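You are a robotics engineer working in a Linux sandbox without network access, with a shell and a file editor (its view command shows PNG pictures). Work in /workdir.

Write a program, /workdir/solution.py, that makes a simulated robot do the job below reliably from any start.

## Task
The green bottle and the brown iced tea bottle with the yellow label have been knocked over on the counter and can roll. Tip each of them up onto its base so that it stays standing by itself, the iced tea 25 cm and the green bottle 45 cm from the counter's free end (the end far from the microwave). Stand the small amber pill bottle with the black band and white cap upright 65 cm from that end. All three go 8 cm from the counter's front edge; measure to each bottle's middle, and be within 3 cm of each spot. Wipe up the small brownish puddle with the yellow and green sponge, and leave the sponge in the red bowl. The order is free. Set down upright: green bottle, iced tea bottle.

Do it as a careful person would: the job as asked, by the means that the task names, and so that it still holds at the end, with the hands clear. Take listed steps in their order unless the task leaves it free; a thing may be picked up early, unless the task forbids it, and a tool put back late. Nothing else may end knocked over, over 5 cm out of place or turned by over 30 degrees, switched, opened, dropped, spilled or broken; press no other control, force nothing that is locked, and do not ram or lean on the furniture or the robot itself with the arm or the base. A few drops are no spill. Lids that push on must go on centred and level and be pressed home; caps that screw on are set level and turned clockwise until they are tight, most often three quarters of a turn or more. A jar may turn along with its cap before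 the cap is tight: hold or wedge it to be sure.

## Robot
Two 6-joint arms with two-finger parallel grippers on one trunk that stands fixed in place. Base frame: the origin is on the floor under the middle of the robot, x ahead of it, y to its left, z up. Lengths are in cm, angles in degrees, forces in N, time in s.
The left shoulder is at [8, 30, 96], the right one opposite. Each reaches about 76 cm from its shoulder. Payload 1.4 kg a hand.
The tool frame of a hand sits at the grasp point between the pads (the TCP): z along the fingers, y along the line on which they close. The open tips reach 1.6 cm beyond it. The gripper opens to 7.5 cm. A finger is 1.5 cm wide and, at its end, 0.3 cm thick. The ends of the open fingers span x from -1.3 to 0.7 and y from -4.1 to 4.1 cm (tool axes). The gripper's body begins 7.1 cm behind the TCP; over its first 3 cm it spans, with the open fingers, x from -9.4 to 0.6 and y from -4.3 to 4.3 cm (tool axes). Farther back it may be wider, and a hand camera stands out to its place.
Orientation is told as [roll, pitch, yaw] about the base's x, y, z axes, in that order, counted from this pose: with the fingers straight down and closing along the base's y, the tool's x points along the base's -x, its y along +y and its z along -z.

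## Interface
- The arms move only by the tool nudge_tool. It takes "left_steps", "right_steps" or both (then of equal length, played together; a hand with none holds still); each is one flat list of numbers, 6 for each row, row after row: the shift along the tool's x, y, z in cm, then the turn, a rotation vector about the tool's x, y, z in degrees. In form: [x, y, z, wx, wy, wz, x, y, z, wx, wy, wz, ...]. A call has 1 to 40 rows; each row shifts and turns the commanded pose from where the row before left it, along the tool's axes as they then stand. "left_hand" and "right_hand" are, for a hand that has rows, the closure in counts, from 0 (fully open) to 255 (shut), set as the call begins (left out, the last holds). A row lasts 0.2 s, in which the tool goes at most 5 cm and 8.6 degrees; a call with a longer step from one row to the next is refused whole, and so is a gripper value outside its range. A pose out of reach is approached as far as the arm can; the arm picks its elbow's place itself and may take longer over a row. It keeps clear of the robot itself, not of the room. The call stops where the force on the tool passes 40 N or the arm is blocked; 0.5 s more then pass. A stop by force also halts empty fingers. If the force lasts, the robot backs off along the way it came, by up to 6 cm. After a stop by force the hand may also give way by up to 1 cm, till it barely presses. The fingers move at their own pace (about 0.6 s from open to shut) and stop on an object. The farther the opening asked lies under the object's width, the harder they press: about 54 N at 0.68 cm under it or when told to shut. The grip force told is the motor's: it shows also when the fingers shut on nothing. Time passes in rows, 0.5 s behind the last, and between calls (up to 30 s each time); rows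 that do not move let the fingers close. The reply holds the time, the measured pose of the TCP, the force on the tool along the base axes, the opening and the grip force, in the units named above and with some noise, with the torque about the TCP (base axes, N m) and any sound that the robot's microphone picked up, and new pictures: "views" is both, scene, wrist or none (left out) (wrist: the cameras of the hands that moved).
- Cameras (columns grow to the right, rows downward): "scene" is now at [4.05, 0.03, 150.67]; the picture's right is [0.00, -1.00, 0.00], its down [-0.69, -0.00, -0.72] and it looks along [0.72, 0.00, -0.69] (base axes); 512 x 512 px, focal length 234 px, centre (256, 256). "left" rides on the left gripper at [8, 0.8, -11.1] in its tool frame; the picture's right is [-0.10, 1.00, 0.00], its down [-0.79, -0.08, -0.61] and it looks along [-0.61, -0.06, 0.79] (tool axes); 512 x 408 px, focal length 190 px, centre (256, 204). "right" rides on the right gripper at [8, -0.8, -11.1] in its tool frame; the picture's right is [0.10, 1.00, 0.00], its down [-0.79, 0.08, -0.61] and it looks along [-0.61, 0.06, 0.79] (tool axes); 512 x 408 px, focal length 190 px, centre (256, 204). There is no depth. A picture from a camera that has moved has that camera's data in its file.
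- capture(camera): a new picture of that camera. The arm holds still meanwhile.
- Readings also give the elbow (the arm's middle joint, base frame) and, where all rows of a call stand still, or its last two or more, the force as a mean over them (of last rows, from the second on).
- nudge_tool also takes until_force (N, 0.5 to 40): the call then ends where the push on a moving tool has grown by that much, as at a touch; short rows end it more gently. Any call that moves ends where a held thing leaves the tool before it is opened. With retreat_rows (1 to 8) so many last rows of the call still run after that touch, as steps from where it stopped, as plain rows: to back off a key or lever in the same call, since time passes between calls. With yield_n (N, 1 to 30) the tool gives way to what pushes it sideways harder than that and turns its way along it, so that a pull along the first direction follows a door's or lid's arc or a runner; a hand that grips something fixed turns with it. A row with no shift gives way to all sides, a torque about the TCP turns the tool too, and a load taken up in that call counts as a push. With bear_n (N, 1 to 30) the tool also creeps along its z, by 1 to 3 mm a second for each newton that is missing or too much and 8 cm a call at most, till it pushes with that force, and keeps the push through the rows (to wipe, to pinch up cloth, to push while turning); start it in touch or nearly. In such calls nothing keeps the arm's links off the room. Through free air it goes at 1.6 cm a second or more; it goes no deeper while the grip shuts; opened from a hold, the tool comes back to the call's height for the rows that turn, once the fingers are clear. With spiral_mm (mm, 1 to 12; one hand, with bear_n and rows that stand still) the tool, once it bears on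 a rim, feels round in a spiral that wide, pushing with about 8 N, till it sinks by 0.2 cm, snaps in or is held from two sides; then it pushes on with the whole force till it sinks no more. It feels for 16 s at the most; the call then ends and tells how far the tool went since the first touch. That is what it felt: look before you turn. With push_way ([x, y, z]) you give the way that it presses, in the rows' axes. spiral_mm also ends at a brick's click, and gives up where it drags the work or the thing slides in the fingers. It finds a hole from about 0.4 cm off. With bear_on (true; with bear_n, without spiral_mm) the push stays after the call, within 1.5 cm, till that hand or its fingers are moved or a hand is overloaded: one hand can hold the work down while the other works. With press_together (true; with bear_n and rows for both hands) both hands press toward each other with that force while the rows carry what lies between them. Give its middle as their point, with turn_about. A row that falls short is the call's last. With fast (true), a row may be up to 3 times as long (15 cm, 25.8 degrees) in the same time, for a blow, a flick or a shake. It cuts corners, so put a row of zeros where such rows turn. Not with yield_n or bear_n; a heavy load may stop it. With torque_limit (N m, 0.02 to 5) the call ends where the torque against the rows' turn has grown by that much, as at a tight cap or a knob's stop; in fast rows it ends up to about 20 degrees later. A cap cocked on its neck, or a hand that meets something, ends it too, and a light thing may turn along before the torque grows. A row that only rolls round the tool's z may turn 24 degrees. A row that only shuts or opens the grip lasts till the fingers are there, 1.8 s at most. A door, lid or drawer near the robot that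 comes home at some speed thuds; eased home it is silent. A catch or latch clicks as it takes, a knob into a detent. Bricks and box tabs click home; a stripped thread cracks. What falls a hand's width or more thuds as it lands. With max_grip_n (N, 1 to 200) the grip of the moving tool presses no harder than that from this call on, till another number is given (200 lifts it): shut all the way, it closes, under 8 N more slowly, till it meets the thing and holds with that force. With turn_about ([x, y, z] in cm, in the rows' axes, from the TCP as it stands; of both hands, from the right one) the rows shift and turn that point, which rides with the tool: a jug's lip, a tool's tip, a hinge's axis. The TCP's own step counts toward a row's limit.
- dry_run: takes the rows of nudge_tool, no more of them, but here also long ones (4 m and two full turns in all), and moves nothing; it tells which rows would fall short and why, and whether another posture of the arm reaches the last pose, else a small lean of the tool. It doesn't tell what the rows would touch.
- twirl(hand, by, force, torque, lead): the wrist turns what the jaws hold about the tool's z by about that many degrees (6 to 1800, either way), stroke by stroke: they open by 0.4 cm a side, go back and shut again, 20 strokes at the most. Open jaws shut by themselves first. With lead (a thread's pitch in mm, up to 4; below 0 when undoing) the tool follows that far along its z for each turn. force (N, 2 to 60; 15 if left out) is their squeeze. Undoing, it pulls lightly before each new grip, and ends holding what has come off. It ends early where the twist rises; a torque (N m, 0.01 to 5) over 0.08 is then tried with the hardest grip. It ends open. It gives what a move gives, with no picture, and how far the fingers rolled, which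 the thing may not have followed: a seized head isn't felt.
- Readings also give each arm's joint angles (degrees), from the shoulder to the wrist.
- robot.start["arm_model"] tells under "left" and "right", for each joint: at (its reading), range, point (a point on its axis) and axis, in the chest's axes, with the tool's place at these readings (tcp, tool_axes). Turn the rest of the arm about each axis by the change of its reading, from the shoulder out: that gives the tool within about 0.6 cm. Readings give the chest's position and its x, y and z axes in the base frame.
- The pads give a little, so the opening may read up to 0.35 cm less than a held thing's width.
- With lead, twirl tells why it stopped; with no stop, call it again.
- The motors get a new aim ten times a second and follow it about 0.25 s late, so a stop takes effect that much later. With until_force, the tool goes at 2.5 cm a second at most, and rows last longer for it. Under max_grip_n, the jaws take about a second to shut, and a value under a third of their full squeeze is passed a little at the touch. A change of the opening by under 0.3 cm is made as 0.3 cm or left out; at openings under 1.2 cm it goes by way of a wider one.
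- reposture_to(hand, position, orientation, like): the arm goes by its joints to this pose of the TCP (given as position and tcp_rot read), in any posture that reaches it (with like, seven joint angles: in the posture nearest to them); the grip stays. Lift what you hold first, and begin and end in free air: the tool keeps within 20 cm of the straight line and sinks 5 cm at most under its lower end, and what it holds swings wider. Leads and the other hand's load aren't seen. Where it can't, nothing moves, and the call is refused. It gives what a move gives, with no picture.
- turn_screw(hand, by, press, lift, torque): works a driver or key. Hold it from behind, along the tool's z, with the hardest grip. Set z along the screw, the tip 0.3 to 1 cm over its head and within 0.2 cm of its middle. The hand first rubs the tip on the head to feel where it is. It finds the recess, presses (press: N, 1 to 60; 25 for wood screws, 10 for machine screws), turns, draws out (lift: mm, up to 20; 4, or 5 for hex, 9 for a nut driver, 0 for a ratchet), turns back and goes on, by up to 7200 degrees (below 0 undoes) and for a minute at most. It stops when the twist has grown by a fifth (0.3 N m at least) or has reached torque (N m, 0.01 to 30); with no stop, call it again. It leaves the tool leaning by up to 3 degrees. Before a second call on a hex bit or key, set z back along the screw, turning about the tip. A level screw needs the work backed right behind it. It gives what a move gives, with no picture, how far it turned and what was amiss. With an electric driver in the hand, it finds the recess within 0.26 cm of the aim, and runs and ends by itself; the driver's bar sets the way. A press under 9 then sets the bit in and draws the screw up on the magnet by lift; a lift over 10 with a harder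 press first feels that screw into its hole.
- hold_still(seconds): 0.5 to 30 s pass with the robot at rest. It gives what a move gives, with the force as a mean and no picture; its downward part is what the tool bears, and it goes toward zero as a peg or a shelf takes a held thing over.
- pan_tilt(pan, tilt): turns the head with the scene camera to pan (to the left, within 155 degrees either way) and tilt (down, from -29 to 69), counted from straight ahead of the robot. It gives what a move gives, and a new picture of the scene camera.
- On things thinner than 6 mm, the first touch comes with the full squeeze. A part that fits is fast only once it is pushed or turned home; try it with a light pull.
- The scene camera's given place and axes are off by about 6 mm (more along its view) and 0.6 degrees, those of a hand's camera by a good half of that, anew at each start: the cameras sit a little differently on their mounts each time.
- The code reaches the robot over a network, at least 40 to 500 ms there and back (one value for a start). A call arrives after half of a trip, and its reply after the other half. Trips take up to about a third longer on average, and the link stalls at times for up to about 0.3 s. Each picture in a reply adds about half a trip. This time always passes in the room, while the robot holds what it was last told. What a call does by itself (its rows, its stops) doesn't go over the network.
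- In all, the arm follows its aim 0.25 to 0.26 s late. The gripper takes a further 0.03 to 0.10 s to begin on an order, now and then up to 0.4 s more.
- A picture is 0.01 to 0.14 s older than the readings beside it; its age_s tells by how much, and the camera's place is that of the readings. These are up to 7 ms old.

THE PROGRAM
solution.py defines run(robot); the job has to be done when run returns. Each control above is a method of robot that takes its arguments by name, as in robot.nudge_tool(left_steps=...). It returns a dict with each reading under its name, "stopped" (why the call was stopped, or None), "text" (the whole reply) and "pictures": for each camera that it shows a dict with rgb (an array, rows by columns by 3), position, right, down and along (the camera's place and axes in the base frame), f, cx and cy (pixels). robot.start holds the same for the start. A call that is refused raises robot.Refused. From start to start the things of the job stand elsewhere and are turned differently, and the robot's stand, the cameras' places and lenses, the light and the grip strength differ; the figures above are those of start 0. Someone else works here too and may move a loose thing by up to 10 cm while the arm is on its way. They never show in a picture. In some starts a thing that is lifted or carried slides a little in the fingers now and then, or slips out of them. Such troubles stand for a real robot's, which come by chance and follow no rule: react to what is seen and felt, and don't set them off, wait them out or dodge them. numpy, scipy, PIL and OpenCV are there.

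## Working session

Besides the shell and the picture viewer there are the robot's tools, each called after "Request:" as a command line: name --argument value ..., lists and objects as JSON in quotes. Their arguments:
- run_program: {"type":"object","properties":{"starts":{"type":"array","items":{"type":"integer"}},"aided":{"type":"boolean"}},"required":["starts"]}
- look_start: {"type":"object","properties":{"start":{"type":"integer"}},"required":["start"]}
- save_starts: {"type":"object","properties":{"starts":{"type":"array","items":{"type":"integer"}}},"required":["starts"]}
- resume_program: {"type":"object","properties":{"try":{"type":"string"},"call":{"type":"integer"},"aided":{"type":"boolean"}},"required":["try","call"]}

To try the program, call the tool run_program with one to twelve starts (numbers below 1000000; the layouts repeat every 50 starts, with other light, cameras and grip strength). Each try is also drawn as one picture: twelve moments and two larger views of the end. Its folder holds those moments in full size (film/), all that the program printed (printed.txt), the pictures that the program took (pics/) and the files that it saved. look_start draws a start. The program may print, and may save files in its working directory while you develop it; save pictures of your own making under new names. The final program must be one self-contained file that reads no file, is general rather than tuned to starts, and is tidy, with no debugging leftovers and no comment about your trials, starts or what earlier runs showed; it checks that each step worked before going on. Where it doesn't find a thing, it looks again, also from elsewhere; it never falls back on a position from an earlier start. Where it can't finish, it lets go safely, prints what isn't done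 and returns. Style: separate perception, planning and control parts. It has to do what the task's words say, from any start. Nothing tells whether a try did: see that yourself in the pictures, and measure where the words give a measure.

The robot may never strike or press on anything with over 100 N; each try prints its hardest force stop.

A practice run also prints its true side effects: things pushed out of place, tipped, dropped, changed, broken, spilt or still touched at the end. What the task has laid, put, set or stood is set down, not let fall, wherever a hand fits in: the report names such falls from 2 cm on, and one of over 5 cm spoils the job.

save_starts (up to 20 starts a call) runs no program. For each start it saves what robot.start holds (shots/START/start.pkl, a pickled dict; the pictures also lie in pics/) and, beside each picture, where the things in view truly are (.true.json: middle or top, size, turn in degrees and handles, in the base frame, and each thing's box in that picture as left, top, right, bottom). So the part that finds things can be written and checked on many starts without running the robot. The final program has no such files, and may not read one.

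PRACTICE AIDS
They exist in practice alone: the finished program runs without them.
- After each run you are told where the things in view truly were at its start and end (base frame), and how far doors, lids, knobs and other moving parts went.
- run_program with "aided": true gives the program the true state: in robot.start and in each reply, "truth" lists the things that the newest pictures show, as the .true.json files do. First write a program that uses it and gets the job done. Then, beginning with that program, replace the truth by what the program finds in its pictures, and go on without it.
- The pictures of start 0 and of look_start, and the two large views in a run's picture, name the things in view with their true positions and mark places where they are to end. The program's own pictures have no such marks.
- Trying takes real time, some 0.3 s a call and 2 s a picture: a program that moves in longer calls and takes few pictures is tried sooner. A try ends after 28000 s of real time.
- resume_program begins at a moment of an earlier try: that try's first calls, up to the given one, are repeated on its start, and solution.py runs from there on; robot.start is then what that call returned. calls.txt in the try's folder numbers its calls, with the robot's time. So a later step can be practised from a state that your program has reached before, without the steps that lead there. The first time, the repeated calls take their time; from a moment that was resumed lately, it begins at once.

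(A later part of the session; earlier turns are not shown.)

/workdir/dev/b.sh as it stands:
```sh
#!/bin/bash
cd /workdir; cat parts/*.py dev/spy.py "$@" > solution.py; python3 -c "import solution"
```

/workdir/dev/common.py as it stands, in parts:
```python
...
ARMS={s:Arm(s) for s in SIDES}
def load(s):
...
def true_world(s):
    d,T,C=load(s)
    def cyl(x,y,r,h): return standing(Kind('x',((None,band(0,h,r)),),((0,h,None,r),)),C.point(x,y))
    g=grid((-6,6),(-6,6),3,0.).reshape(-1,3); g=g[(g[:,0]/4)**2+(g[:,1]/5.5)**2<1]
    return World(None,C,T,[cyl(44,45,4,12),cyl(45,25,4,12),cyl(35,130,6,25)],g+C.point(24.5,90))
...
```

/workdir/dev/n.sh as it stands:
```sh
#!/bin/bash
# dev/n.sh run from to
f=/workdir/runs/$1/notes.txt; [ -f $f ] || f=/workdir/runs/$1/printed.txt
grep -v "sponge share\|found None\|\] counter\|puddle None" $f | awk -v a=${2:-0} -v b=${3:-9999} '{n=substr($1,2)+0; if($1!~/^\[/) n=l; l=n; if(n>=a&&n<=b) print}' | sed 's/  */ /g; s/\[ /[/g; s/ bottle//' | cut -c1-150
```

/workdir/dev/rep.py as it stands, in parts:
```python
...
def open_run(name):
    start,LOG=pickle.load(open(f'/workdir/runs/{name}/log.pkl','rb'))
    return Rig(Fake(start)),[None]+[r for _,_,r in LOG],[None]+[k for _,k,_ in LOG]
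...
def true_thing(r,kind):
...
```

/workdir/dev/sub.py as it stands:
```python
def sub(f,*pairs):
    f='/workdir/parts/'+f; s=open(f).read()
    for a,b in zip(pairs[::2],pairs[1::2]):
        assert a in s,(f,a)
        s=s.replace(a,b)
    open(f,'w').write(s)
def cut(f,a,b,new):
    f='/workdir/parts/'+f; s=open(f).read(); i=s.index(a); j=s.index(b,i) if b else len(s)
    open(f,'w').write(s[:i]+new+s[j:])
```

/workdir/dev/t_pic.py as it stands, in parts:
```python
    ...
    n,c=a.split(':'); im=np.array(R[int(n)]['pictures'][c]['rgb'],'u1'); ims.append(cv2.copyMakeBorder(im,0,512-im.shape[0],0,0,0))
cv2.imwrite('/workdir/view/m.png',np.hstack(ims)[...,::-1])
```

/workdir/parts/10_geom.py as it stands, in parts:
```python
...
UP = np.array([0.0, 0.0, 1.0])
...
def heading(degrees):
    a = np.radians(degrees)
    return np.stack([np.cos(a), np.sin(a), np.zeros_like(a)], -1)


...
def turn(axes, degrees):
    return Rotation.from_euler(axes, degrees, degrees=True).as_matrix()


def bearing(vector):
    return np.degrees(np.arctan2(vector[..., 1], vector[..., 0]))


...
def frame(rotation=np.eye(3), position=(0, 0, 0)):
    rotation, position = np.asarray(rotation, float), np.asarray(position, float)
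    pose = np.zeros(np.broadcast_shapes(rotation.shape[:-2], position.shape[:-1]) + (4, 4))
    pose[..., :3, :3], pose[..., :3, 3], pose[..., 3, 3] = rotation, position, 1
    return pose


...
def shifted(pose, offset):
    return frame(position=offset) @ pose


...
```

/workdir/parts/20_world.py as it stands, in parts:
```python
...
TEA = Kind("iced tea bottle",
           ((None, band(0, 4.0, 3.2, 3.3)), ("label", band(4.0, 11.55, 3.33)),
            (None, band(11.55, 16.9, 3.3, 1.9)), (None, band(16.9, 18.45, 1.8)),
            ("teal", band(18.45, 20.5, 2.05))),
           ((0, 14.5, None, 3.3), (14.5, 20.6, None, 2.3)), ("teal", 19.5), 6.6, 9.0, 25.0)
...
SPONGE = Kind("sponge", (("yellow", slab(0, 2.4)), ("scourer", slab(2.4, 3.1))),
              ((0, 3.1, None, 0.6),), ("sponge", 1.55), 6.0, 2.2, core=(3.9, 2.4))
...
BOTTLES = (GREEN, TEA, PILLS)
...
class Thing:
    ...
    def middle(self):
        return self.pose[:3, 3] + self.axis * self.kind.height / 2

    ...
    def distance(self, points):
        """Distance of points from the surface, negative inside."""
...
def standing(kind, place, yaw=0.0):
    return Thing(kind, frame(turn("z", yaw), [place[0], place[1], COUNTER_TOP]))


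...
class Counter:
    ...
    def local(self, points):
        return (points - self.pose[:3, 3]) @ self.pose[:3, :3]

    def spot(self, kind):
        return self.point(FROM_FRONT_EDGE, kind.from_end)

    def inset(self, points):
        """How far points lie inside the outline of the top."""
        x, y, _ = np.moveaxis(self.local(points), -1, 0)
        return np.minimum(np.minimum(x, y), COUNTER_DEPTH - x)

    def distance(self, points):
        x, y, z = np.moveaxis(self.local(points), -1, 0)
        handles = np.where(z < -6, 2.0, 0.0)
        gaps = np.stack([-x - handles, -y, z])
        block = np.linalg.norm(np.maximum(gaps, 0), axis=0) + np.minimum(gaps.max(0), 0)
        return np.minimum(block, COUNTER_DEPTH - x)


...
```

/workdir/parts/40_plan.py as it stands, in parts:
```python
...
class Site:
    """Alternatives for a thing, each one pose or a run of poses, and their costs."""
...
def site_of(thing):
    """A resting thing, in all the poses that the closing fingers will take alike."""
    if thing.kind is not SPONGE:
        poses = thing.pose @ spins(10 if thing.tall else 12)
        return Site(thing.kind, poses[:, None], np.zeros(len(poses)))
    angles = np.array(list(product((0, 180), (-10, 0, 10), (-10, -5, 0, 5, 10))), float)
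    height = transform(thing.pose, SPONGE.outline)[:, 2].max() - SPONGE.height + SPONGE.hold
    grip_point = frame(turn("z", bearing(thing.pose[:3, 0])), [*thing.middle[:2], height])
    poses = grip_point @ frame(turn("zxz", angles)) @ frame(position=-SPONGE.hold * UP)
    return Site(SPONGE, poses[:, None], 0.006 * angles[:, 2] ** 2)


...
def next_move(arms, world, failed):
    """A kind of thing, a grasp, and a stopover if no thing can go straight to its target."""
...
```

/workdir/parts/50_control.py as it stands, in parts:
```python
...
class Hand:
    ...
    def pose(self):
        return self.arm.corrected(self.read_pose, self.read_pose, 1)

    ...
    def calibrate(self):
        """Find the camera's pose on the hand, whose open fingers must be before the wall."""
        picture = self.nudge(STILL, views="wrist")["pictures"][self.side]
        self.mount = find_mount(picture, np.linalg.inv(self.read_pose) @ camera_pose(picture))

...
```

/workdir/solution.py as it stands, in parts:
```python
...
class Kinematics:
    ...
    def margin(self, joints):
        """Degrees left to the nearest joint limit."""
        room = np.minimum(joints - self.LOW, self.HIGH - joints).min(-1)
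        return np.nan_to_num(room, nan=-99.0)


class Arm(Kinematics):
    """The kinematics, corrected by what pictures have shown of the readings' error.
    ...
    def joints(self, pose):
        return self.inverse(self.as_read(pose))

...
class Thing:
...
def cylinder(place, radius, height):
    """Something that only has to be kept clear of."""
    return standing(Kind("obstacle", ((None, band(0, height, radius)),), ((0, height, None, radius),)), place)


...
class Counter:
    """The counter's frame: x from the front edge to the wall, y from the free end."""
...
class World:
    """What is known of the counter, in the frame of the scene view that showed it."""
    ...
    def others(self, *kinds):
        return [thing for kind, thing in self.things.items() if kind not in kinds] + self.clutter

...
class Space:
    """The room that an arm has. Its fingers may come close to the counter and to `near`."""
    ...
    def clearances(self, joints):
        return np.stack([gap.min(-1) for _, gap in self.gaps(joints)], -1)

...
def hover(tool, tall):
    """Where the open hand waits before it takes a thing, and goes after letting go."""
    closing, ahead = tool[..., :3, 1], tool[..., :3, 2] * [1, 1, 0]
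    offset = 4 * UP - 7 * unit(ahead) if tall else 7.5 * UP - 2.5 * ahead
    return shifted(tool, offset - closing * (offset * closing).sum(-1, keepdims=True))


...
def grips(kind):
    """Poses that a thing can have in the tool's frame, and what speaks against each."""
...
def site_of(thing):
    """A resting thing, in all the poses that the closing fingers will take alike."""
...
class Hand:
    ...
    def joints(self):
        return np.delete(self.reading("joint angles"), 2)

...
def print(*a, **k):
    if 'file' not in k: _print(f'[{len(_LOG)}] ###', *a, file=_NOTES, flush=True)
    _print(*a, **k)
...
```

```bash
cd /workdir/dev; export OMP_NUM_THREADS=1; cat > w284.py <<'EOF'
import sys,pickle,numpy as np
sys.path.insert(0,'/workdir')
import solution as M
M.note=M.shot=lambda *a:None
np.set_printoptions(precision=2,suppress=True,linewidth=200)
cp,th,cl,pud,err=pickle.load(open('/tmp/w284.pkl','rb'))
K={k.name:k for k in M.KINDS}
w=M.World(None,M.Counter(cp),{K[n]:M.Thing(K[n],p) for n,p in th.items()},[M.cylinder(p[:3,3],t[0][3],t[0][1]) for p,t in cl],pud)
arms=[M.Arm(s) for s in M.SIDES]
for a,e in zip(arms,err): a.error=e
EOF
cat > t284b.py <<'EOF'
from w284 import *
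print([a.error.T for a in arms])
t=w.things[M.SPONGE]; src=M.site_of(t); arm=arms[0]
angles=np.array(list(M.product((0, 180), (-10, 0, 10), (-10, -5, 0, 5, 10))))
sp=M.Space(arm,w.counter,w.others(M.SPONGE))
for grip,cost in M.grips(M.SPONGE):
    g=np.linalg.inv(grip)
    if abs(g[0,3]-0.0)<0.3 and round(np.degrees(np.arctan2(g[0,2],-g[2,2])))%20==0 and abs(g[0,2])<0.8:
        tools=src.poses[:,0]@g; q=arm.joints(tools); m=arm.margin(q)
        h=arm.joints(M.hover(tools,False))
        for i in np.argsort(-m)[:6]:
            print(g[:3,2],angles[i],q[i].round(),m[i].round(),arm.margin(h)[i].round(),sp.clearances(q[i])[[0,2,3,4,5]],tools[i][2,1].round(2))
EOF
python3 t284b.py
```

```text
[array([[ 0.33,  0.5 ,  0.64,  0.42,  0.09, -0.56],
       [ 0.71,  0.55, -0.13,  0.3 , -0.24,  0.4 ]]), array([[-0.2 ,  5.82, -1.15, -0.41,  0.32, -3.06],
       [ 0.52, -0.27, -0.16, -0.34,  0.6 ,  2.48]])]
[-0.64  0.   -0.77] [  0 -10  10] [-6. 28. 93. 58. 49. 76.] 30.0 13.0 [-0.42 31.67 21.97 52.05 12.44] -0.17
[-0.64  0.   -0.77] [180 -10 -10] [ 35.  28.  92.  59. 131. -76.] 29.0 12.0 [-0.42 12.72 21.52 33.03 -4.45] 0.17
[-0.64  0.   -0.77] [  0 -10   5] [-6. 32. 87. 64. 49. 69.] 24.0 6.0 [-0.42 31.8  21.97 51.78 12.79] -0.17
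[-0.64  0.   -0.77] [180 -10  -5] [ 35.  32.  86.  65. 131. -70.] 23.0 6.0 [-0.42 12.15 21.17 32.47 -4.83] 0.17
[-0.64  0.   -0.77] [  0 -10   0] [-6. 36. 80. 71. 49. 63.] 17.0 -0.0 [-0.42 31.43 21.83 51.43 13.09] -0.17
[-0.64  0.   -0.77] [180 -10   0] [ 35.  36.  80.  71. 130. -64.] 17.0 -1.0 [-0.42 11.8  20.53 32.06 -5.08] 0.17
[-0.34  0.   -0.94] [180 -10 -10] [ 29.  21.  93.  57. 110. -85.] 31.0 14.0 [-0.34 18.35 21.53 37.87  1.08] 0.17
[-0.34  0.   -0.94] [  0 -10  10] [-0. 21. 93. 57. 69. 85.] 31.0 14.0 [-0.34 27.63 22.04 47.73  8.12] -0.17
[-0.34  0.   -0.94] [  0 -10   5] [-0. 23. 89. 61. 69. 80.] 27.0 11.0 [-0.34 27.92 21.94 48.03  8.41] -0.17
[-0.34  0.   -0.94] [180 -10  -5] [ 29.  23.  89.  61. 111. -80.] 27.0 11.0 [-0.34 17.83 21.35 37.35  0.79] 0.17
[-0.34  0.   -0.94] [  0 -10   0] [-0. 26. 86. 64. 68. 74.] 24.0 8.0 [-0.34 28.24 21.72 48.35  8.72] -0.17
[-0.34  0.   -0.94] [180 -10   0] [ 29.  26.  85.  64. 112. -74.] 24.0 8.0 [-0.34 17.43 20.89 36.91  0.6 ] 0.17
[-0.  0. -1.] [180 -10  -5] [ 21.  19.  89.  61.  90. -88.] 27.0 11.0 [-0.08 23.51 21.46 43.68  4.22] 0.17
[-0.  0. -1.] [180 -10   0] [ 21.  20.  88.  61.  91. -83.] 27.0 11.0 [-0.08 23.57 21.28 43.32  4.44] 0.17
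[-0.  0. -1.] [  0 -10   5] [ 8. 19. 89. 61. 90. 89.] 27.0 10.0 [-0.08 23.44 21.65 43.74  3.82] -0.17
[-0.  0. -1.] [180 -10   5] [ 22.  21.  86.  62.  92. -78.] 26.0 10.0 [-0.08 23.71 20.92 43.    4.3 ] 0.17
[-0.  0. -1.] [  0 -10   0] [ 7. 20. 88. 62. 89. 83.] 26.0 10.0 [-0.08 23.8  21.55 44.11  4.22] -0.17
[-0.  0. -1.] [  0 -10  -5] [ 7. 21. 86. 62. 88. 78.] 26.0 9.0 [-0.08 24.23 21.49 44.54  4.72] -0.17
[ 0.34  0.   -0.94] [180 -10  10] [ 13.  18.  90.  58.  72. -81.] 30.0 13.0 [-0.14 26.97 21.42 47.17  7.38] 0.17
[ 0.34  0.   -0.94] [  0 -10 -10] [ 16.  18.  90.  59. 108.  81.] 29.0 12.0 [-0.14 21.44 21.52 41.79  2.57] -0.17
[ 0.34  0.   -0.94] [180 -10   5] [ 13.  19.  89.  60.  70. -86.] 28.0 11.0 [-0.14 26.82 21.54 46.86  7.54] 0.17
[ 0.34  0.   -0.94] [  0 -10  -5] [ 16.  19.  88.  62. 109.  87.] 26.0 10.0 [-0.14 20.85 21.41 41.22  1.82] -0.17
[ 0.34  0.   -0.94] [180 -10   0] [ 12.  20.  87.  63.  69. -92.] 25.0 9.0 [-0.14 26.52 21.57 46.59  7.64] 0.17
[ 0.34  0.   -0.94] [  0 -10   0] [ 17.  20.  87.  64. 110.  93.] 24.0 7.0 [-0.14 20.37 21.33 40.75  1.2 ] -0.17
[ 0.64  0.   -0.77] [180 -10  10] [  4.  19.  92.  58.  50. -90.] 28.0 12.0 [-0.04 30.24 21.83 50.39 10.9 ] 0.17
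[ 0.64  0.   -0.77] [  0 -10 -10] [ 25.  19.  91.  60. 130.  91.] 27.0 9.0 [-0.04 19.37 21.53 39.71  0.92] -0.17
[ 0.64  0.   -0.77] [180 -10   5] [  4.  22.  88.  63.  49. -97.] 21.0 6.0 [-0.04 30.09 21.84 50.11 11.18] 0.17
[ 0.64  0.   -0.77] [  0 -10  -5] [ 25.  22.  87.  66. 130.  98.] 20.0 3.0 [-0.04 18.76 21.28 39.14 -0.06] -0.17
[ 0.64  0.   -0.77] [180   0  10] [  4.  28.  78.  73.  50. -90.] 15.0 -5.0 [ 0.65 30.08 20.8  50.44 10.55] 0.0
[ 0.64  0.   -0.77] [180 -10   0] [   4.   24.   84.   69.   48. -104.] 14.0 -0.0 [-0.04 29.81 21.79 49.85 10.87] 0.17
```

```bash
cd /workdir/dev; export OMP_NUM_THREADS=1; cat common.py | head -40; cat > t_cover.py <<'EOF'
from common import *
arms=list(ARMS.values())
bad=[];n=0;low=0
for s in list(range(50))[int(sys.argv[1])::2]:
    rng=np.random.default_rng(s)
    w=true_world(s)
    for k in BOTTLES: w.things[k]=standing(k,w.counter.spot(k))
    t0=w.things[SPONGE]
    for i in range(8):
        for a in arms: a.error=rng.normal(0,1,(6,2))*[1.5,0.4]
        while True:
            p=t0.middle+(i>3)*heading(rng.uniform(0,360))*rng.uniform(3,10)
            t=standing(SPONGE,p,bearing(t0.pose[:3,0])+(i>3)*rng.uniform(-30,30))
            if w.counter.inset(p)>4 and min(o.distance(t.middle) for o in w.others(SPONGE))>6: break
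            if i<=3: break
        w.things[SPONGE]=t; src=site_of(t)
        best=max(src.best(a,w,g)[1]-c for a in arms for g,c in grips(SPONGE)[::1])
        n+=1
        if best<-0.2: print(s,i,w.counter.local(t.middle).round(),t.middle.round(),round(bearing(t.pose[:3,0])),round(best,2),flush=True)
print('n',n)
EOF
(timeout 550 python3 t_cover.py 0 > /tmp/a.txt 2>&1 & timeout 550 python3 t_cover.py 1 > /tmp/b.txt 2>&1; wait); cat /tmp/a.txt /tmp/b.txt
```

```text
def note(*a): pass
def shot(*a): pass
import pickle,json,sys,glob,os,time
for f in sorted(glob.glob('/workdir/parts/*.py')):
    exec(compile(open(f).read(),f,'exec'))
np.set_printoptions(precision=2,suppress=True,linewidth=200)
ARMS={s:Arm(s) for s in SIDES}
def load(s):
    d=pickle.load(open(f'/workdir/shots/{s}/start.pkl','rb')); t={}
    for c in ['left','right','scene']:
        t.update({x['name']:x for x in json.load(open(f'/workdir/shots/{s}/pics/000_{c}.true.json'))['things']})
    o=np.array(t['counter top']['top'][:2])+[-35.5,-67]
    cs=np.array(t['sponge']['corners']); e=max([cs[1]-cs[0],cs[2]-cs[1]],key=lambda v:np.hypot(*v[:2]))
    T={TEA:lying(TEA,np.array(t['iced tea bottle']['centre'][:2])+[-.15,0],183),GREEN:lying(GREEN,np.array(t['green bottle']['centre'][:2])+[-.2,0],181.5),
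       PILLS:standing(PILLS,t['pill bottle']['centre']),BOWL:standing(BOWL,t['red bowl']['centre']),SPONGE:standing(SPONGE,t['sponge']['centre'],np.degrees(np.arctan2(e[1],e[0])))}
    return d,T,Counter(frame(position=[*o,COUNTER_TOP]))
ALL=sorted(int(s) for s in os.listdir('/workdir/shots'))
def true_world(s):
    d,T,C=load(s)
    def cyl(x,y,r,h): return standing(Kind('x',((None,band(0,h,r)),),((0,h,None,r),)),C.point(x,y))
    g=grid((-6,6),(-6,6),3,0.).reshape(-1,3); g=g[(g[:,0]/4)**2+(g[:,1]/5.5)**2<1]
    return World(None,C,T,[cyl(44,45,4,12),cyl(45,25,4,12),cyl(35,130,6,25)],g+C.point(24.5,90))
def robot_parts(r,sides=SIDES,links=True):
    parts=[]
    for s in sides:
        T=frame(turn('xyz',r[s+'_tcp_rot'])@FINGERS_DOWN,r[s+'_position'])
        g=ARMS[s].hand_spheres(r[s+'_grip_width'])
        parts+=[placed(T,x) for x in (g if links else g[:-1])]
        if links: parts+=ARMS[s].link_spheres(np.delete(r[s+'_joint angles'],2))
    return parts
def draw(view,things,k=1,gain=90):
    im=np.clip(view.rgb*gain,0,255); im[...,2]+=40*(1-view.free); im=np.clip(im,0,255).astype('u1')
    im=cv2.resize(im,None,fx=k,fy=k,interpolation=cv2.INTER_CUBIC)
    for t in things:
        for c,p in t.kind.parts:
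            o=(view.outline(transform(t.pose,p))+.5)*k-.5
            cv2.polylines(im,[(np.clip(o,-3000,3000)*16).astype('i4')],True,(255,0,255),1,cv2.LINE_AA,4)
    return im
def desc(T):
    z=T[:3,2]; return 'az%4.0f th%3.0f'%(bearing(z),np.degrees(np.arccos(-z[2])))
18 4 [11. 95.  2.] [44. 40. 94.] -74 -0.48
28 4 [11. 80.  2.] [39. 35. 94.] -82 -0.33
32 5 [13. 92.  2.] [41. 27. 94.] -93 -0.23
34 0 [12. 80.  2.] [45. 20. 94.] -104 -0.26
34 1 [12. 80.  2.] [45. 20. 94.] -104 -0.31
34 3 [12. 80.  2.] [45. 20. 94.] -104 -0.29
36 4 [ 9. 96.  2.] [42. 56. 94.] -56 -0.4
36 5 [14. 94.  2.] [47. 54. 94.] -67 -0.53
36 6 [17. 93.  2.] [50. 53. 94.] -66 -inf
n 200
15 4 [14. 93.  2.] [47. 43. 94.] -73 -0.88
15 6 [12. 89.  2.] [45. 39. 94.] -74 -0.5
15 7 [ 9. 94.  2.] [42. 44. 94.] -65 -0.2
21 0 [14. 86.  2.] [42. 41. 94.] -69 -0.28
21 2 [14. 86.  2.] [42. 41. 94.] -69 -0.29
23 6 [10. 84.  2.] [38. 29. 94.] -92 -0.39
41 3 [ 7. 96.  2.] [40. 26. 94.] -98 -0.44
n 200
```

```bash
cd /workdir/dev; export OMP_NUM_THREADS=1; python3 - <<'EOF'
from sub import *
sub('40_plan.py','''    grip_point = frame(turn("z", bearing(thing.pose[:3, 0])), [*thing.middle[:2], height])
''','''    grip_point = frame(turn("z", bearing(thing.pose[:3, 0])), [*thing.middle[:2], height])
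    grip_point = shifted(grip_point, 0.06 * np.abs(angles[:, 1:2]) * UP)    # room for the lower finger
''','''    return Site(SPONGE, poses[:, None], 0.006 * angles[:, 2] ** 2)''','''    return Site(SPONGE, poses[:, None], 0.02 * np.abs(angles[:, 1]) + 0.006 * angles[:, 2] ** 2)''',
'(0, 180), (-10, 0, 10), (-10, -5, 0, 5, 10)','(0, 180), (-10, -5, 0, 5, 10), (-10, -5, 0, 5, 10)')
EOF
(timeout 550 python3 t_cover.py 0 > /tmp/a.txt 2>&1 & timeout 550 python3 t_cover.py 1 > /tmp/b.txt 2>&1; wait); cat /tmp/a.txt /tmp/b.txt; ./b.sh; cat > t284c.py <<'EOF'
from w284 import *
import time
t0=time.time()
m=M.next_move(arms,w,{k:[] for k in M.KINDS}); print(m[0].name,m[1].arm.side,m[1].score,m[1].tool,m[2] is None,time.time()-t0)
EOF
python3 t284c.py
```

```text
36 6 [17. 93.  2.] [50. 53. 94.] -66 -0.31
n 200
n 200
sponge left 0.8247502702288068 [[ 0.16  0.98  0.08 45.99]
 [ 0.7  -0.05 -0.71 19.25]
 [-0.7   0.17 -0.7  95.3 ]
 [ 0.    0.    0.    1.  ]] True 2.133638620376587
```

```bash
cd /workdir; dev/n.sh 018_start289 128 190 | grep -v found | cut -c1-110; echo =====; dev/n.sh 018_start297 | grep  "grasp\|###\|down\|wiped" | cut -c1-110; echo ====; dev/n.sh 018_start247 33 110 | grep -v found | cut -c1-110
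```

```text
[130] down [0.41 0.44 -0.71] 3.97
[135] grasp sponge left 0.55 [41.2 50.01 94.7 ] [0.91 -0. -0.42]
[137] look left [-50.1 -11.8 124.4 7.7 48.4 -28.5] None
[137] again sponge [0.52 0.47]
[137] searched sponge [0.52 0.47]
[137] moved sponge [1.2 0.16 0. ] 0.00
[137] aim 0.41 [42.4 49.99 94.7 ] [0.9 0.05 -0.42]
[141] gripped 4.40 [0.03 0.02 -0.08]
[144] look left [-43.3 -4. 129.7 -7.7 55.7 -21.8] None
[144] carry 0.22 [76.02 18.41 98.57] [0.89 -0.15 -0.42]
[146] look left [7.8 51. 40. 17.1 90. -3.6] None
[146] in hand 1144 [0. 0. 0. 0. 0.] 0.79 0.79
[146] again red bowl [0.18 0.19]
[146] searched red bowl [0.18 0.19]
[146] ### Starting over with the sponge: the red bowl is no longer where it was
[146] carry 0.71 [40.65 29.71 94.62] [0.91 0. -0.42]
[148] look left [-2.4 -26.7 149.8 -11.8 89. -3.4] None
[148] in hand 1144 [-0.06 -0.06 0. -1.05 0.3 ] 0.72 0.72
[148] carry 0.71 [40.65 29.71 94.62] [0.91 0. -0.42]
[151] down [0.64 -0.04 0.74] 4.40
[156] grasp sponge left 0.35 [40.84 30.82 94.7 ] [0.91 -0.04 -0.42]
[158] look left [-9.5 -35.3 142.7 3. 80.8 -6.5] None
[158] again sponge [0.43 0.34]
[158] searched sponge [0.43 0.35]
[158] moved sponge [3.09 -0.19 0. ] 0.00
[158] aim -0.66 [43.94 30.26 94.7 ] [0.76 0.06 -0.64]
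[160] look left [-1.4 -19.5 123.9 19.5 93.2 -0.7] [1.3 0.55]
[160] again sponge [0.75 0.81]
[160] moved sponge [-2.97 0.2 0. ] 0.00
[160] aim 0.16 [40.95 30.74 94.7 ] [0.77 -0.01 -0.64]
[162] look left [-3.5 -25.1 123.6 26. 88.4 -4.3] [0.17 0.37]
[162] again sponge [0.72 0.8 ]
[162] moved sponge [-0.07 0.07 0. ] 0.00
[162] aim 0.25 [40.88 30.84 94.7 ] [0.77 -0.02 -0.64]
[165] look left [-4. -22.4 132.1 15. 87.5 -5.1] [0.17 0.62]
[165] again sponge [0.56 0.76]
[165] moved sponge [0.08 -0.06 0. ] 0.00
[165] aim 0.26 [40.97 30.76 94.7 ] [0.77 -0.02 -0.64]
[170] gripped 3.40 [0.39 0.01 0.3 ]
[173] look left [-3.7 -20.9 130.8 15.9 87.6 -4.8] [0.03 0.28]
[173] in hand 1180 [0.24 0.42 0. -1.57 -0.3 ] 0.35 0.62
[173] carry 0.19 [75.97 18.4 98.59] [0.89 -0.15 -0.43]
[175] look left [8.5 50.9 37.8 21. 90. -2.2] [1.83 0.54]
[175] in hand 1180 [-0.06 0. 0. -0.52 0. ] 0.59 0.59
[175] again red bowl [0.86 0.85]
[175] moved red bowl [0.55 -0.07 0. ] 0.00
[175] carry -0.83 [76.47 18.34 100.66] [0.94 -0.16 -0.3 ]
[188] ### The job is done.
=====
[8] grasp green right 1.99 [54.54 -22.87 94.87] [0.57 0.01 -0.82]
[25] down [0.19 -0.07 -0.27] 5.25
[30] grasp iced tea right 1.87 [45.99 -41.63 95.44] [0.42 0.02 -0.91]
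[51] down [0.59 -0.2 0.2 ] 6.33
[56] grasp iced tea right 1.64 [42.33 -45.58 102.9 ] [0.97 -0.03 -0.26]
[72] down [0.62 -0.16 0.6 ] 6.37
[77] grasp pill left 1.90 [57.41 5.23 101.3 ] [0.86 -0.06 -0.5 ]
[93] down [0.23 0.19 -0.19] 5.04
[99] grasp sponge left 1.83 [36.19 31.73 94.7 ] [0.68 0.19 -0.71]
[117] down [0.52 -0.04 -0.64] 3.92
[118] wiped [-0.05 -0.29 -0.89] 3.92 10.62 [5.9, -0.4, 2.5]
[124] down [0.15 -0.1 -0.47] 3.92
[125] wiped [-0.24 -0.27 -0.86] 3.92 10.62 [6.3, -1.0, 4.1]
[133] down [0.4 -0.06 -0.63] 3.92
[134] wiped [-0.15 -0.1 -0.9 ] 3.92 10.62 [7.1, -0.7, 3.1]
[142] down [0.49 -0.07 -0.75] 3.92
[143] wiped [0. -0.32 -0.98] 3.92 10.11 [6.1, 0.2, 3.5]
[150] down [0.61 -0.08 -0.75] 3.92
[151] wiped [0.15 -0.25 -1.04] 3.92 8.87 [4.5, 0.0, 4.2]
[161] down [0.48 -0.06 -0.75] 3.92
[166] grasp sponge left -0.03 [41. 26.87 94.7 ] [0.77 -0.28 -0.57]
[190] grasp iced tea right 1.64 [41.83 -45.53 102.9 ] [0.96 -0.04 -0.26]
[207] down [0.71 -0.31 0.69] 6.33
[212] grasp iced tea right 1.64 [41.97 -45.8 102.9 ] [0.96 -0.11 -0.26]
[229] down [0.46 -0.26 0.67] 6.40
[234] ### The job is done.
====
[34] look right [-20.6 15. 75.3 61.7 79.1 -18.1] [0.7 1.24]
[34] again iced tea [0.86 0.79]
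[34] moved iced tea [0.03 0.1 0.06] 0.48
[34] aim 1.70 [46.69 -42.84 95.5 ] [0.42 0.01 -0.91]
[40] gripped 6.33 [0.19 0.03 -0.04]
[44] look right [-19.9 16.6 84. 55.8 78.5 -19.7] [0.18 0.43]
[44] in hand 1196 [0.06 0.06 0. 0.52 0.3 ] 0.08 0.09
[44] ### Starting over with the iced tea: the iced tea bottle has slid in the fingers
[50] puddle [63.11 25.61 91.44 0. ]
[50] grasp pill left 1.90 [59.31 4.61 101.3 ] [0.86 -0.07 -0.5 ]
[52] look left [33.1 19.5 77.3 32.5 112.9 17.8] [1.86 1.56]
[52] again pill [0.57 0.37]
[52] searched pill [0.57 0.37]
[52] moved pill [0.17 0. -0.08] 0.00
[52] aim 1.90 [59.47 4.61 101.22] [0.86 -0.06 -0.5 ]
[57] gripped 5.00 [0.18 -0.07 -0.11]
[59] look left [29.1 36.2 61.5 31.7 109.9 14.1] [0.26 0.33]
[59] in hand 1201 [0. 0. 0. 0. 0.] 0.86 0.86
[59] carry 1.00 [42.57 -6.75 101.19] [0.87 0. -0.5 ]
[61] look left [54.8 28.5 72.5 39.1 132.6 36.1] [1.12 0.78]
[61] in hand 1201 [0. 0. 0. 0. 0.] 0.87 0.87
[61] carry 1.00 [42.57 -6.75 101.19] [0.87 0. -0.5 ]
[65] down [0.1 0.16 0.09] 5.00
[66] look left [54.7 24.9 83.5 30. 134.3 36.4] [0.15 0.18]
[66] in hand 1201 [0.06 -0.06 0. 1.05 0.3 ] 0.78 0.81
[71] puddle [63. 25.63 91.49 0. ]
[71] grasp sponge left 1.77 [36.59 30.6 94.7 ] [0.68 0.19 -0.71]
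[73] look left [1. -23.9 122.3 43.9 100. 12. ] [1.37 0.13]
[73] again sponge [0.88 0.84]
[73] moved sponge [0.05 -0.04 0. ] 0.00
[73] aim 1.73 [36.65 30.53 94.7 ] [0.68 0.2 -0.71]
[77] look left [2.1 -18.8 128.6 32.4 101.3 13.7] [0.13 0.12]
[77] again sponge [0.72 0.58]
[77] moved sponge [-0.07 0.02 0. ] 0.00
[77] aim 1.73 [36.58 30.52 94.7 ] [0.68 0.2 -0.71]
[79] gripped 4.03 [0.07 0.08 -0.25]
[81] look left [2.7 -17.7 130.1 31. 102.3 14.4] None
[81] in hand 1128 [0.24 0.18 -0.3 -1.57 0. ] 0.28 0.66
[81] carry 0.80 [52.14 16.84 94.74] [0.69 -0.01 -0.73]
[83] look left [17.6 20.1 87.9 35.1 100.8 13.7] [0.32 0.17]
[83] in hand 1128 [0. 0. 0. 0. 0.] 0.63 0.63
[83] carry 0.80 [52.14 16.84 94.74] [0.69 -0.01 -0.73]
[90] down [0.17 -0.12 -0.55] 3.92
[91] wiped [-0.12 -0.2 -0.84] 3.92 10.67 [6.4, -2.2, 3.9]
[99] down [0.42 -0.05 -0.61] 3.92
[100] wiped [0.14 -0.12 -0.92] 3.92 10.68 [6.9, -0.2, 2.9]
[108] down [0.44 -0.05 -0.52] 3.92
[109] wiped [0.34 0.02 -0.89] 3.92 10.69 [5.3, -1.0, 4.2]
```

```bash
cd /workdir/dev; export OMP_NUM_THREADS=1; cat rep.py | head -40; grep "found iced" ../runs/018_start297/notes.txt; grep "\] counter" ../runs/018_start297/notes.txt | head -3;  ./n.sh 018_start297 30 73 | grep -v "found\|puddle" | cut -c1-110; ls ../runs/018_start247 | grep "fit_04"; cat mont.py
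```

```text
from common import *
def note(*a): print(*a)
def shot(*a): pass
class Fake:
    def __init__(s,start): s.start=start
def open_run(name):
    start,LOG=pickle.load(open(f'/workdir/runs/{name}/log.pkl','rb'))
    return Rig(Fake(start)),[None]+[r for _,_,r in LOG],[None]+[k for _,k,_ in LOG]
def truth(r):
    t=r.get('truth') or []
    if isinstance(t,dict): t=t['things']
    return {x['name']:x for x in t}
NAME={TEA:'iced tea bottle',GREEN:'green bottle',PILLS:'pill bottle',SPONGE:'sponge',BOWL:'red bowl'}
CAP={TEA:'lid',GREEN:'green bottle cap',PILLS:'pill bottle cap'}
def true_thing(r,kind):
    t=r.get('truth') or []; t=t['things'] if isinstance(t,dict) else t
    b=[x for x in t if x['name']==NAME[kind]]
    if not b: return None
    c=np.array(b[0]['centre'])
    if kind not in CAP: return Thing(kind,frame(position=c-UP*kind.height/2))
    caps=[np.array(x['centre']) for x in t if x['name']==CAP[kind] and np.linalg.norm(np.array(x['centre'])-c)<12]
    if not caps: return None
    ax=unit(caps[0]-c); return Thing(kind,axis_frame(ax,c-ax*(kind.height/2-0.15)))
[8] found iced tea bottle 0.75 [10.78 27.55  3.3 ] [-1.   -0.03  0.  ]
[30] found iced tea bottle 0.75 [10.77 27.54  3.3 ] [-1.   -0.04  0.  ]
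[56] found iced tea bottle 0.78 [ 9.68 23.74 10.3 ] [0. 0. 1.]
[77] found iced tea bottle 0.78 [ 9.16 23.78 10.3 ] [0. 0. 1.]
[99] found iced tea bottle 0.77 [ 9.16 23.75 10.3 ] [0. 0. 1.]
[166] found iced tea bottle 0.77 [ 9.18 23.78 10.3 ] [0. 0. 1.]
[190] found iced tea bottle 0.78 [ 9.2  23.78 10.3 ] [0. 0. 1.]
[212] found iced tea bottle 0.79 [ 9.33 23.54 10.3 ] [0. 0. 1.]
[234] found iced tea bottle 0.79 [ 8.88 23.72 10.3 ] [0. 0. 1.]
[8] counter [ 32.26 -69.3   92.5 ] -11.29
[30] counter [ 32.26 -69.28  92.5 ] -11.29
[56] counter [ 32.25 -69.31  92.5 ] -11.29
[30] grasp iced tea right 1.87 [45.99 -41.63 95.44] [0.42 0.02 -0.91]
[32] look right [-20.3 16.2 73.8 62.1 79.2 -19.3] [0.47 1.1 ]
[32] again iced tea [0.86 0.75]
[32] moved iced tea [0.04 0.11 -0.01] 0.15
[32] aim 1.83 [46.03 -41.51 95.42] [0.42 0.02 -0.91]
[40] gripped 6.33 [0.02 -0.1 -0.21]
[43] look right [-19. 19.1 80.7 56.4 79. -19.2] [0.13 0.35]
[43] in hand 1199 [0. 0. 0. 0. 0.] 0.63 0.63
[43] carry 1.00 [40.72 -43.95 99.82] [0.73 0.53 -0.42]
[46] look right [-50.5 12.3 112.8 43.6 27.8 98.4] [1.99 1.94]
[46] in hand 1199 [-0.24 0.3 0.9 3.15 -1.8 ] 0.14 0.15
[46] carry 0.75 [40.72 -43.95 99.82] [0.73 0.53 -0.42]
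[51] down [0.59 -0.2 0.2 ] 6.33
[52] look right [-50.5 13.3 117.1 32.5 21.6 101.9] [0.28 0.88]
[52] in hand 1199 [-0.18 0.54 -1.2 2.1 0. ] 0.13 0.18
[56] grasp iced tea right 1.64 [42.33 -45.58 102.9 ] [0.97 -0.03 -0.26]
[58] look right [-50.6 -31.1 136. 1.2 43.3 -14.4] None
[58] again iced tea [0.51 0.72]
[58] moved iced tea [-0.27 0.85 0.44] 0.00
[58] aim 1.64 [42.06 -44.73 103.33] [0.97 -0.02 -0.26]
[62] gripped 6.40 [-0. -0.01 -0.03]
[66] look right [-37.4 -18.9 125.7 4.7 55.1 -8.5] None
[66] in hand 1201 [0. 0. 0. 0. 0.] 0.74 0.74
[66] carry 1.00 [40.64 -44.31 102.87] [0.97 0. -0.26]
[68] look right [-39. -21. 133.4 -8.5 51.7 -9.2] None
[68] in hand 1201 [0. 0. 0. 0. 0.] 0.82 0.82
[68] carry 1.00 [40.64 -44.31 102.87] [0.97 0. -0.26]
[72] down [0.62 -0.16 0.6 ] 6.37
[73] look right [-39.5 -18.8 142.1 -23.4 49.8 -9.3] None
[73] in hand 1201 [0. -0.06 -0.3 0.52 0.6 ] 0.69 0.75
fit_044_12.png
fit_044_13.png
import sys,cv2,numpy as np
out,cols,k=sys.argv[1],int(sys.argv[2]),float(sys.argv[3]); ims=[]
for f in sys.argv[4:]:
    im=cv2.imread(f); im=cv2.resize(im,None,fx=k,fy=k,interpolation=cv2.INTER_AREA if k<1 else cv2.INTER_CUBIC)
    cv2.putText(im,'/'.join(f.split('/')[-2:]),(4,14),0,.45,(0,255,255),1); ims.append(im)
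h,w=max(i.shape[0] for i in ims),max(i.shape[1] for i in ims)
M=np.zeros((h*((len(ims)+cols-1)//cols),w*cols,3),'u1')
for n,i in enumerate(ims): M[n//cols*h:n//cols*h+i.shape[0],n%cols*w:n%cols*w+i.shape[1]]=i
cv2.imwrite(out,M)
```

```bash
cd /workdir/dev; export OMP_NUM_THREADS=1; cat > pics.py <<'EOF'
"""pics.py RUN n:cam ... -> view/m.png (raw pictures)"""
import sys,pickle,cv2,numpy as np
start,LOG=pickle.load(open(f'/workdir/runs/{sys.argv[1]}/log.pkl','rb'))
ims=[]
for a in sys.argv[2:]:
    n,c=a.split(':'); im=np.array(LOG[int(n)-1][2]['pictures'][c]['rgb'],'u1')[...,::-1].copy()
    im=cv2.copyMakeBorder(im,0,512-im.shape[0],0,0,0)[:408] if c!='scene' else im[60:468].copy()
    cv2.putText(im,a,(4,14),0,.5,(0,255,255),1); ims.append(im)
while len(ims)%3 and len(ims)>3: ims.append(ims[0]*0)
cv2.imwrite('/workdir/view/m.png',np.vstack([np.hstack(ims[i:i+3]) for i in range(0,len(ims),3)]))
EOF
python3 pics.py 018_start247 40:right 44:right 44:scene; cp ../view/m.png ../view/m1.png;  python3 pics.py 018_start297 40:right 43:right 46:right;  python3 mont.py ../view/m2.png 1 1 ../view/m1.png ../view/m.png; python3 - <<'EOF'
from rep import *
for name,ns in (('018_start297',(8,46,52,56,77,212,234)),('018_start247',(34,40,44,50))):
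    rig,R,K=open_run(name)
    for n in ns:
        t=true_thing(R[n],TEA); print(name,n,t and t.middle,t and t.axis)
EOF
```

```text
018_start297 8 [ 44.05 -42.11  95.8 ] [-1.   -0.05  0.  ]
018_start297 46 [ 41.41 -44.69 102.95] [0.06 0.06 1.  ]
018_start297 52 [ 41.69 -45.1  102.95] [-0.05  0.02  1.  ]
018_start297 56 [ 42.1  -45.6  102.75] [0. 0. 1.]
018_start297 77 [ 41.6  -45.6  102.75] [0. 0. 1.]
018_start297 212 [ 41.8  -45.8  102.75] [0. 0. 1.]
018_start297 234 [ 41.3  -45.6  102.75] [0. 0. 1.]
018_start247 34 [ 44.05 -42.11  95.8 ] [-1.   -0.05  0.  ]
018_start247 40 [ 44.05 -42.01  95.7 ] [-1.   -0.05  0.  ]
018_start247 44 [ 42.15 -41.5   96.5 ] [-1.   -0.02  0.  ]
018_start247 50 [ 42.35 -42.2   95.8 ] [-1.   -0.02  0.  ]
```

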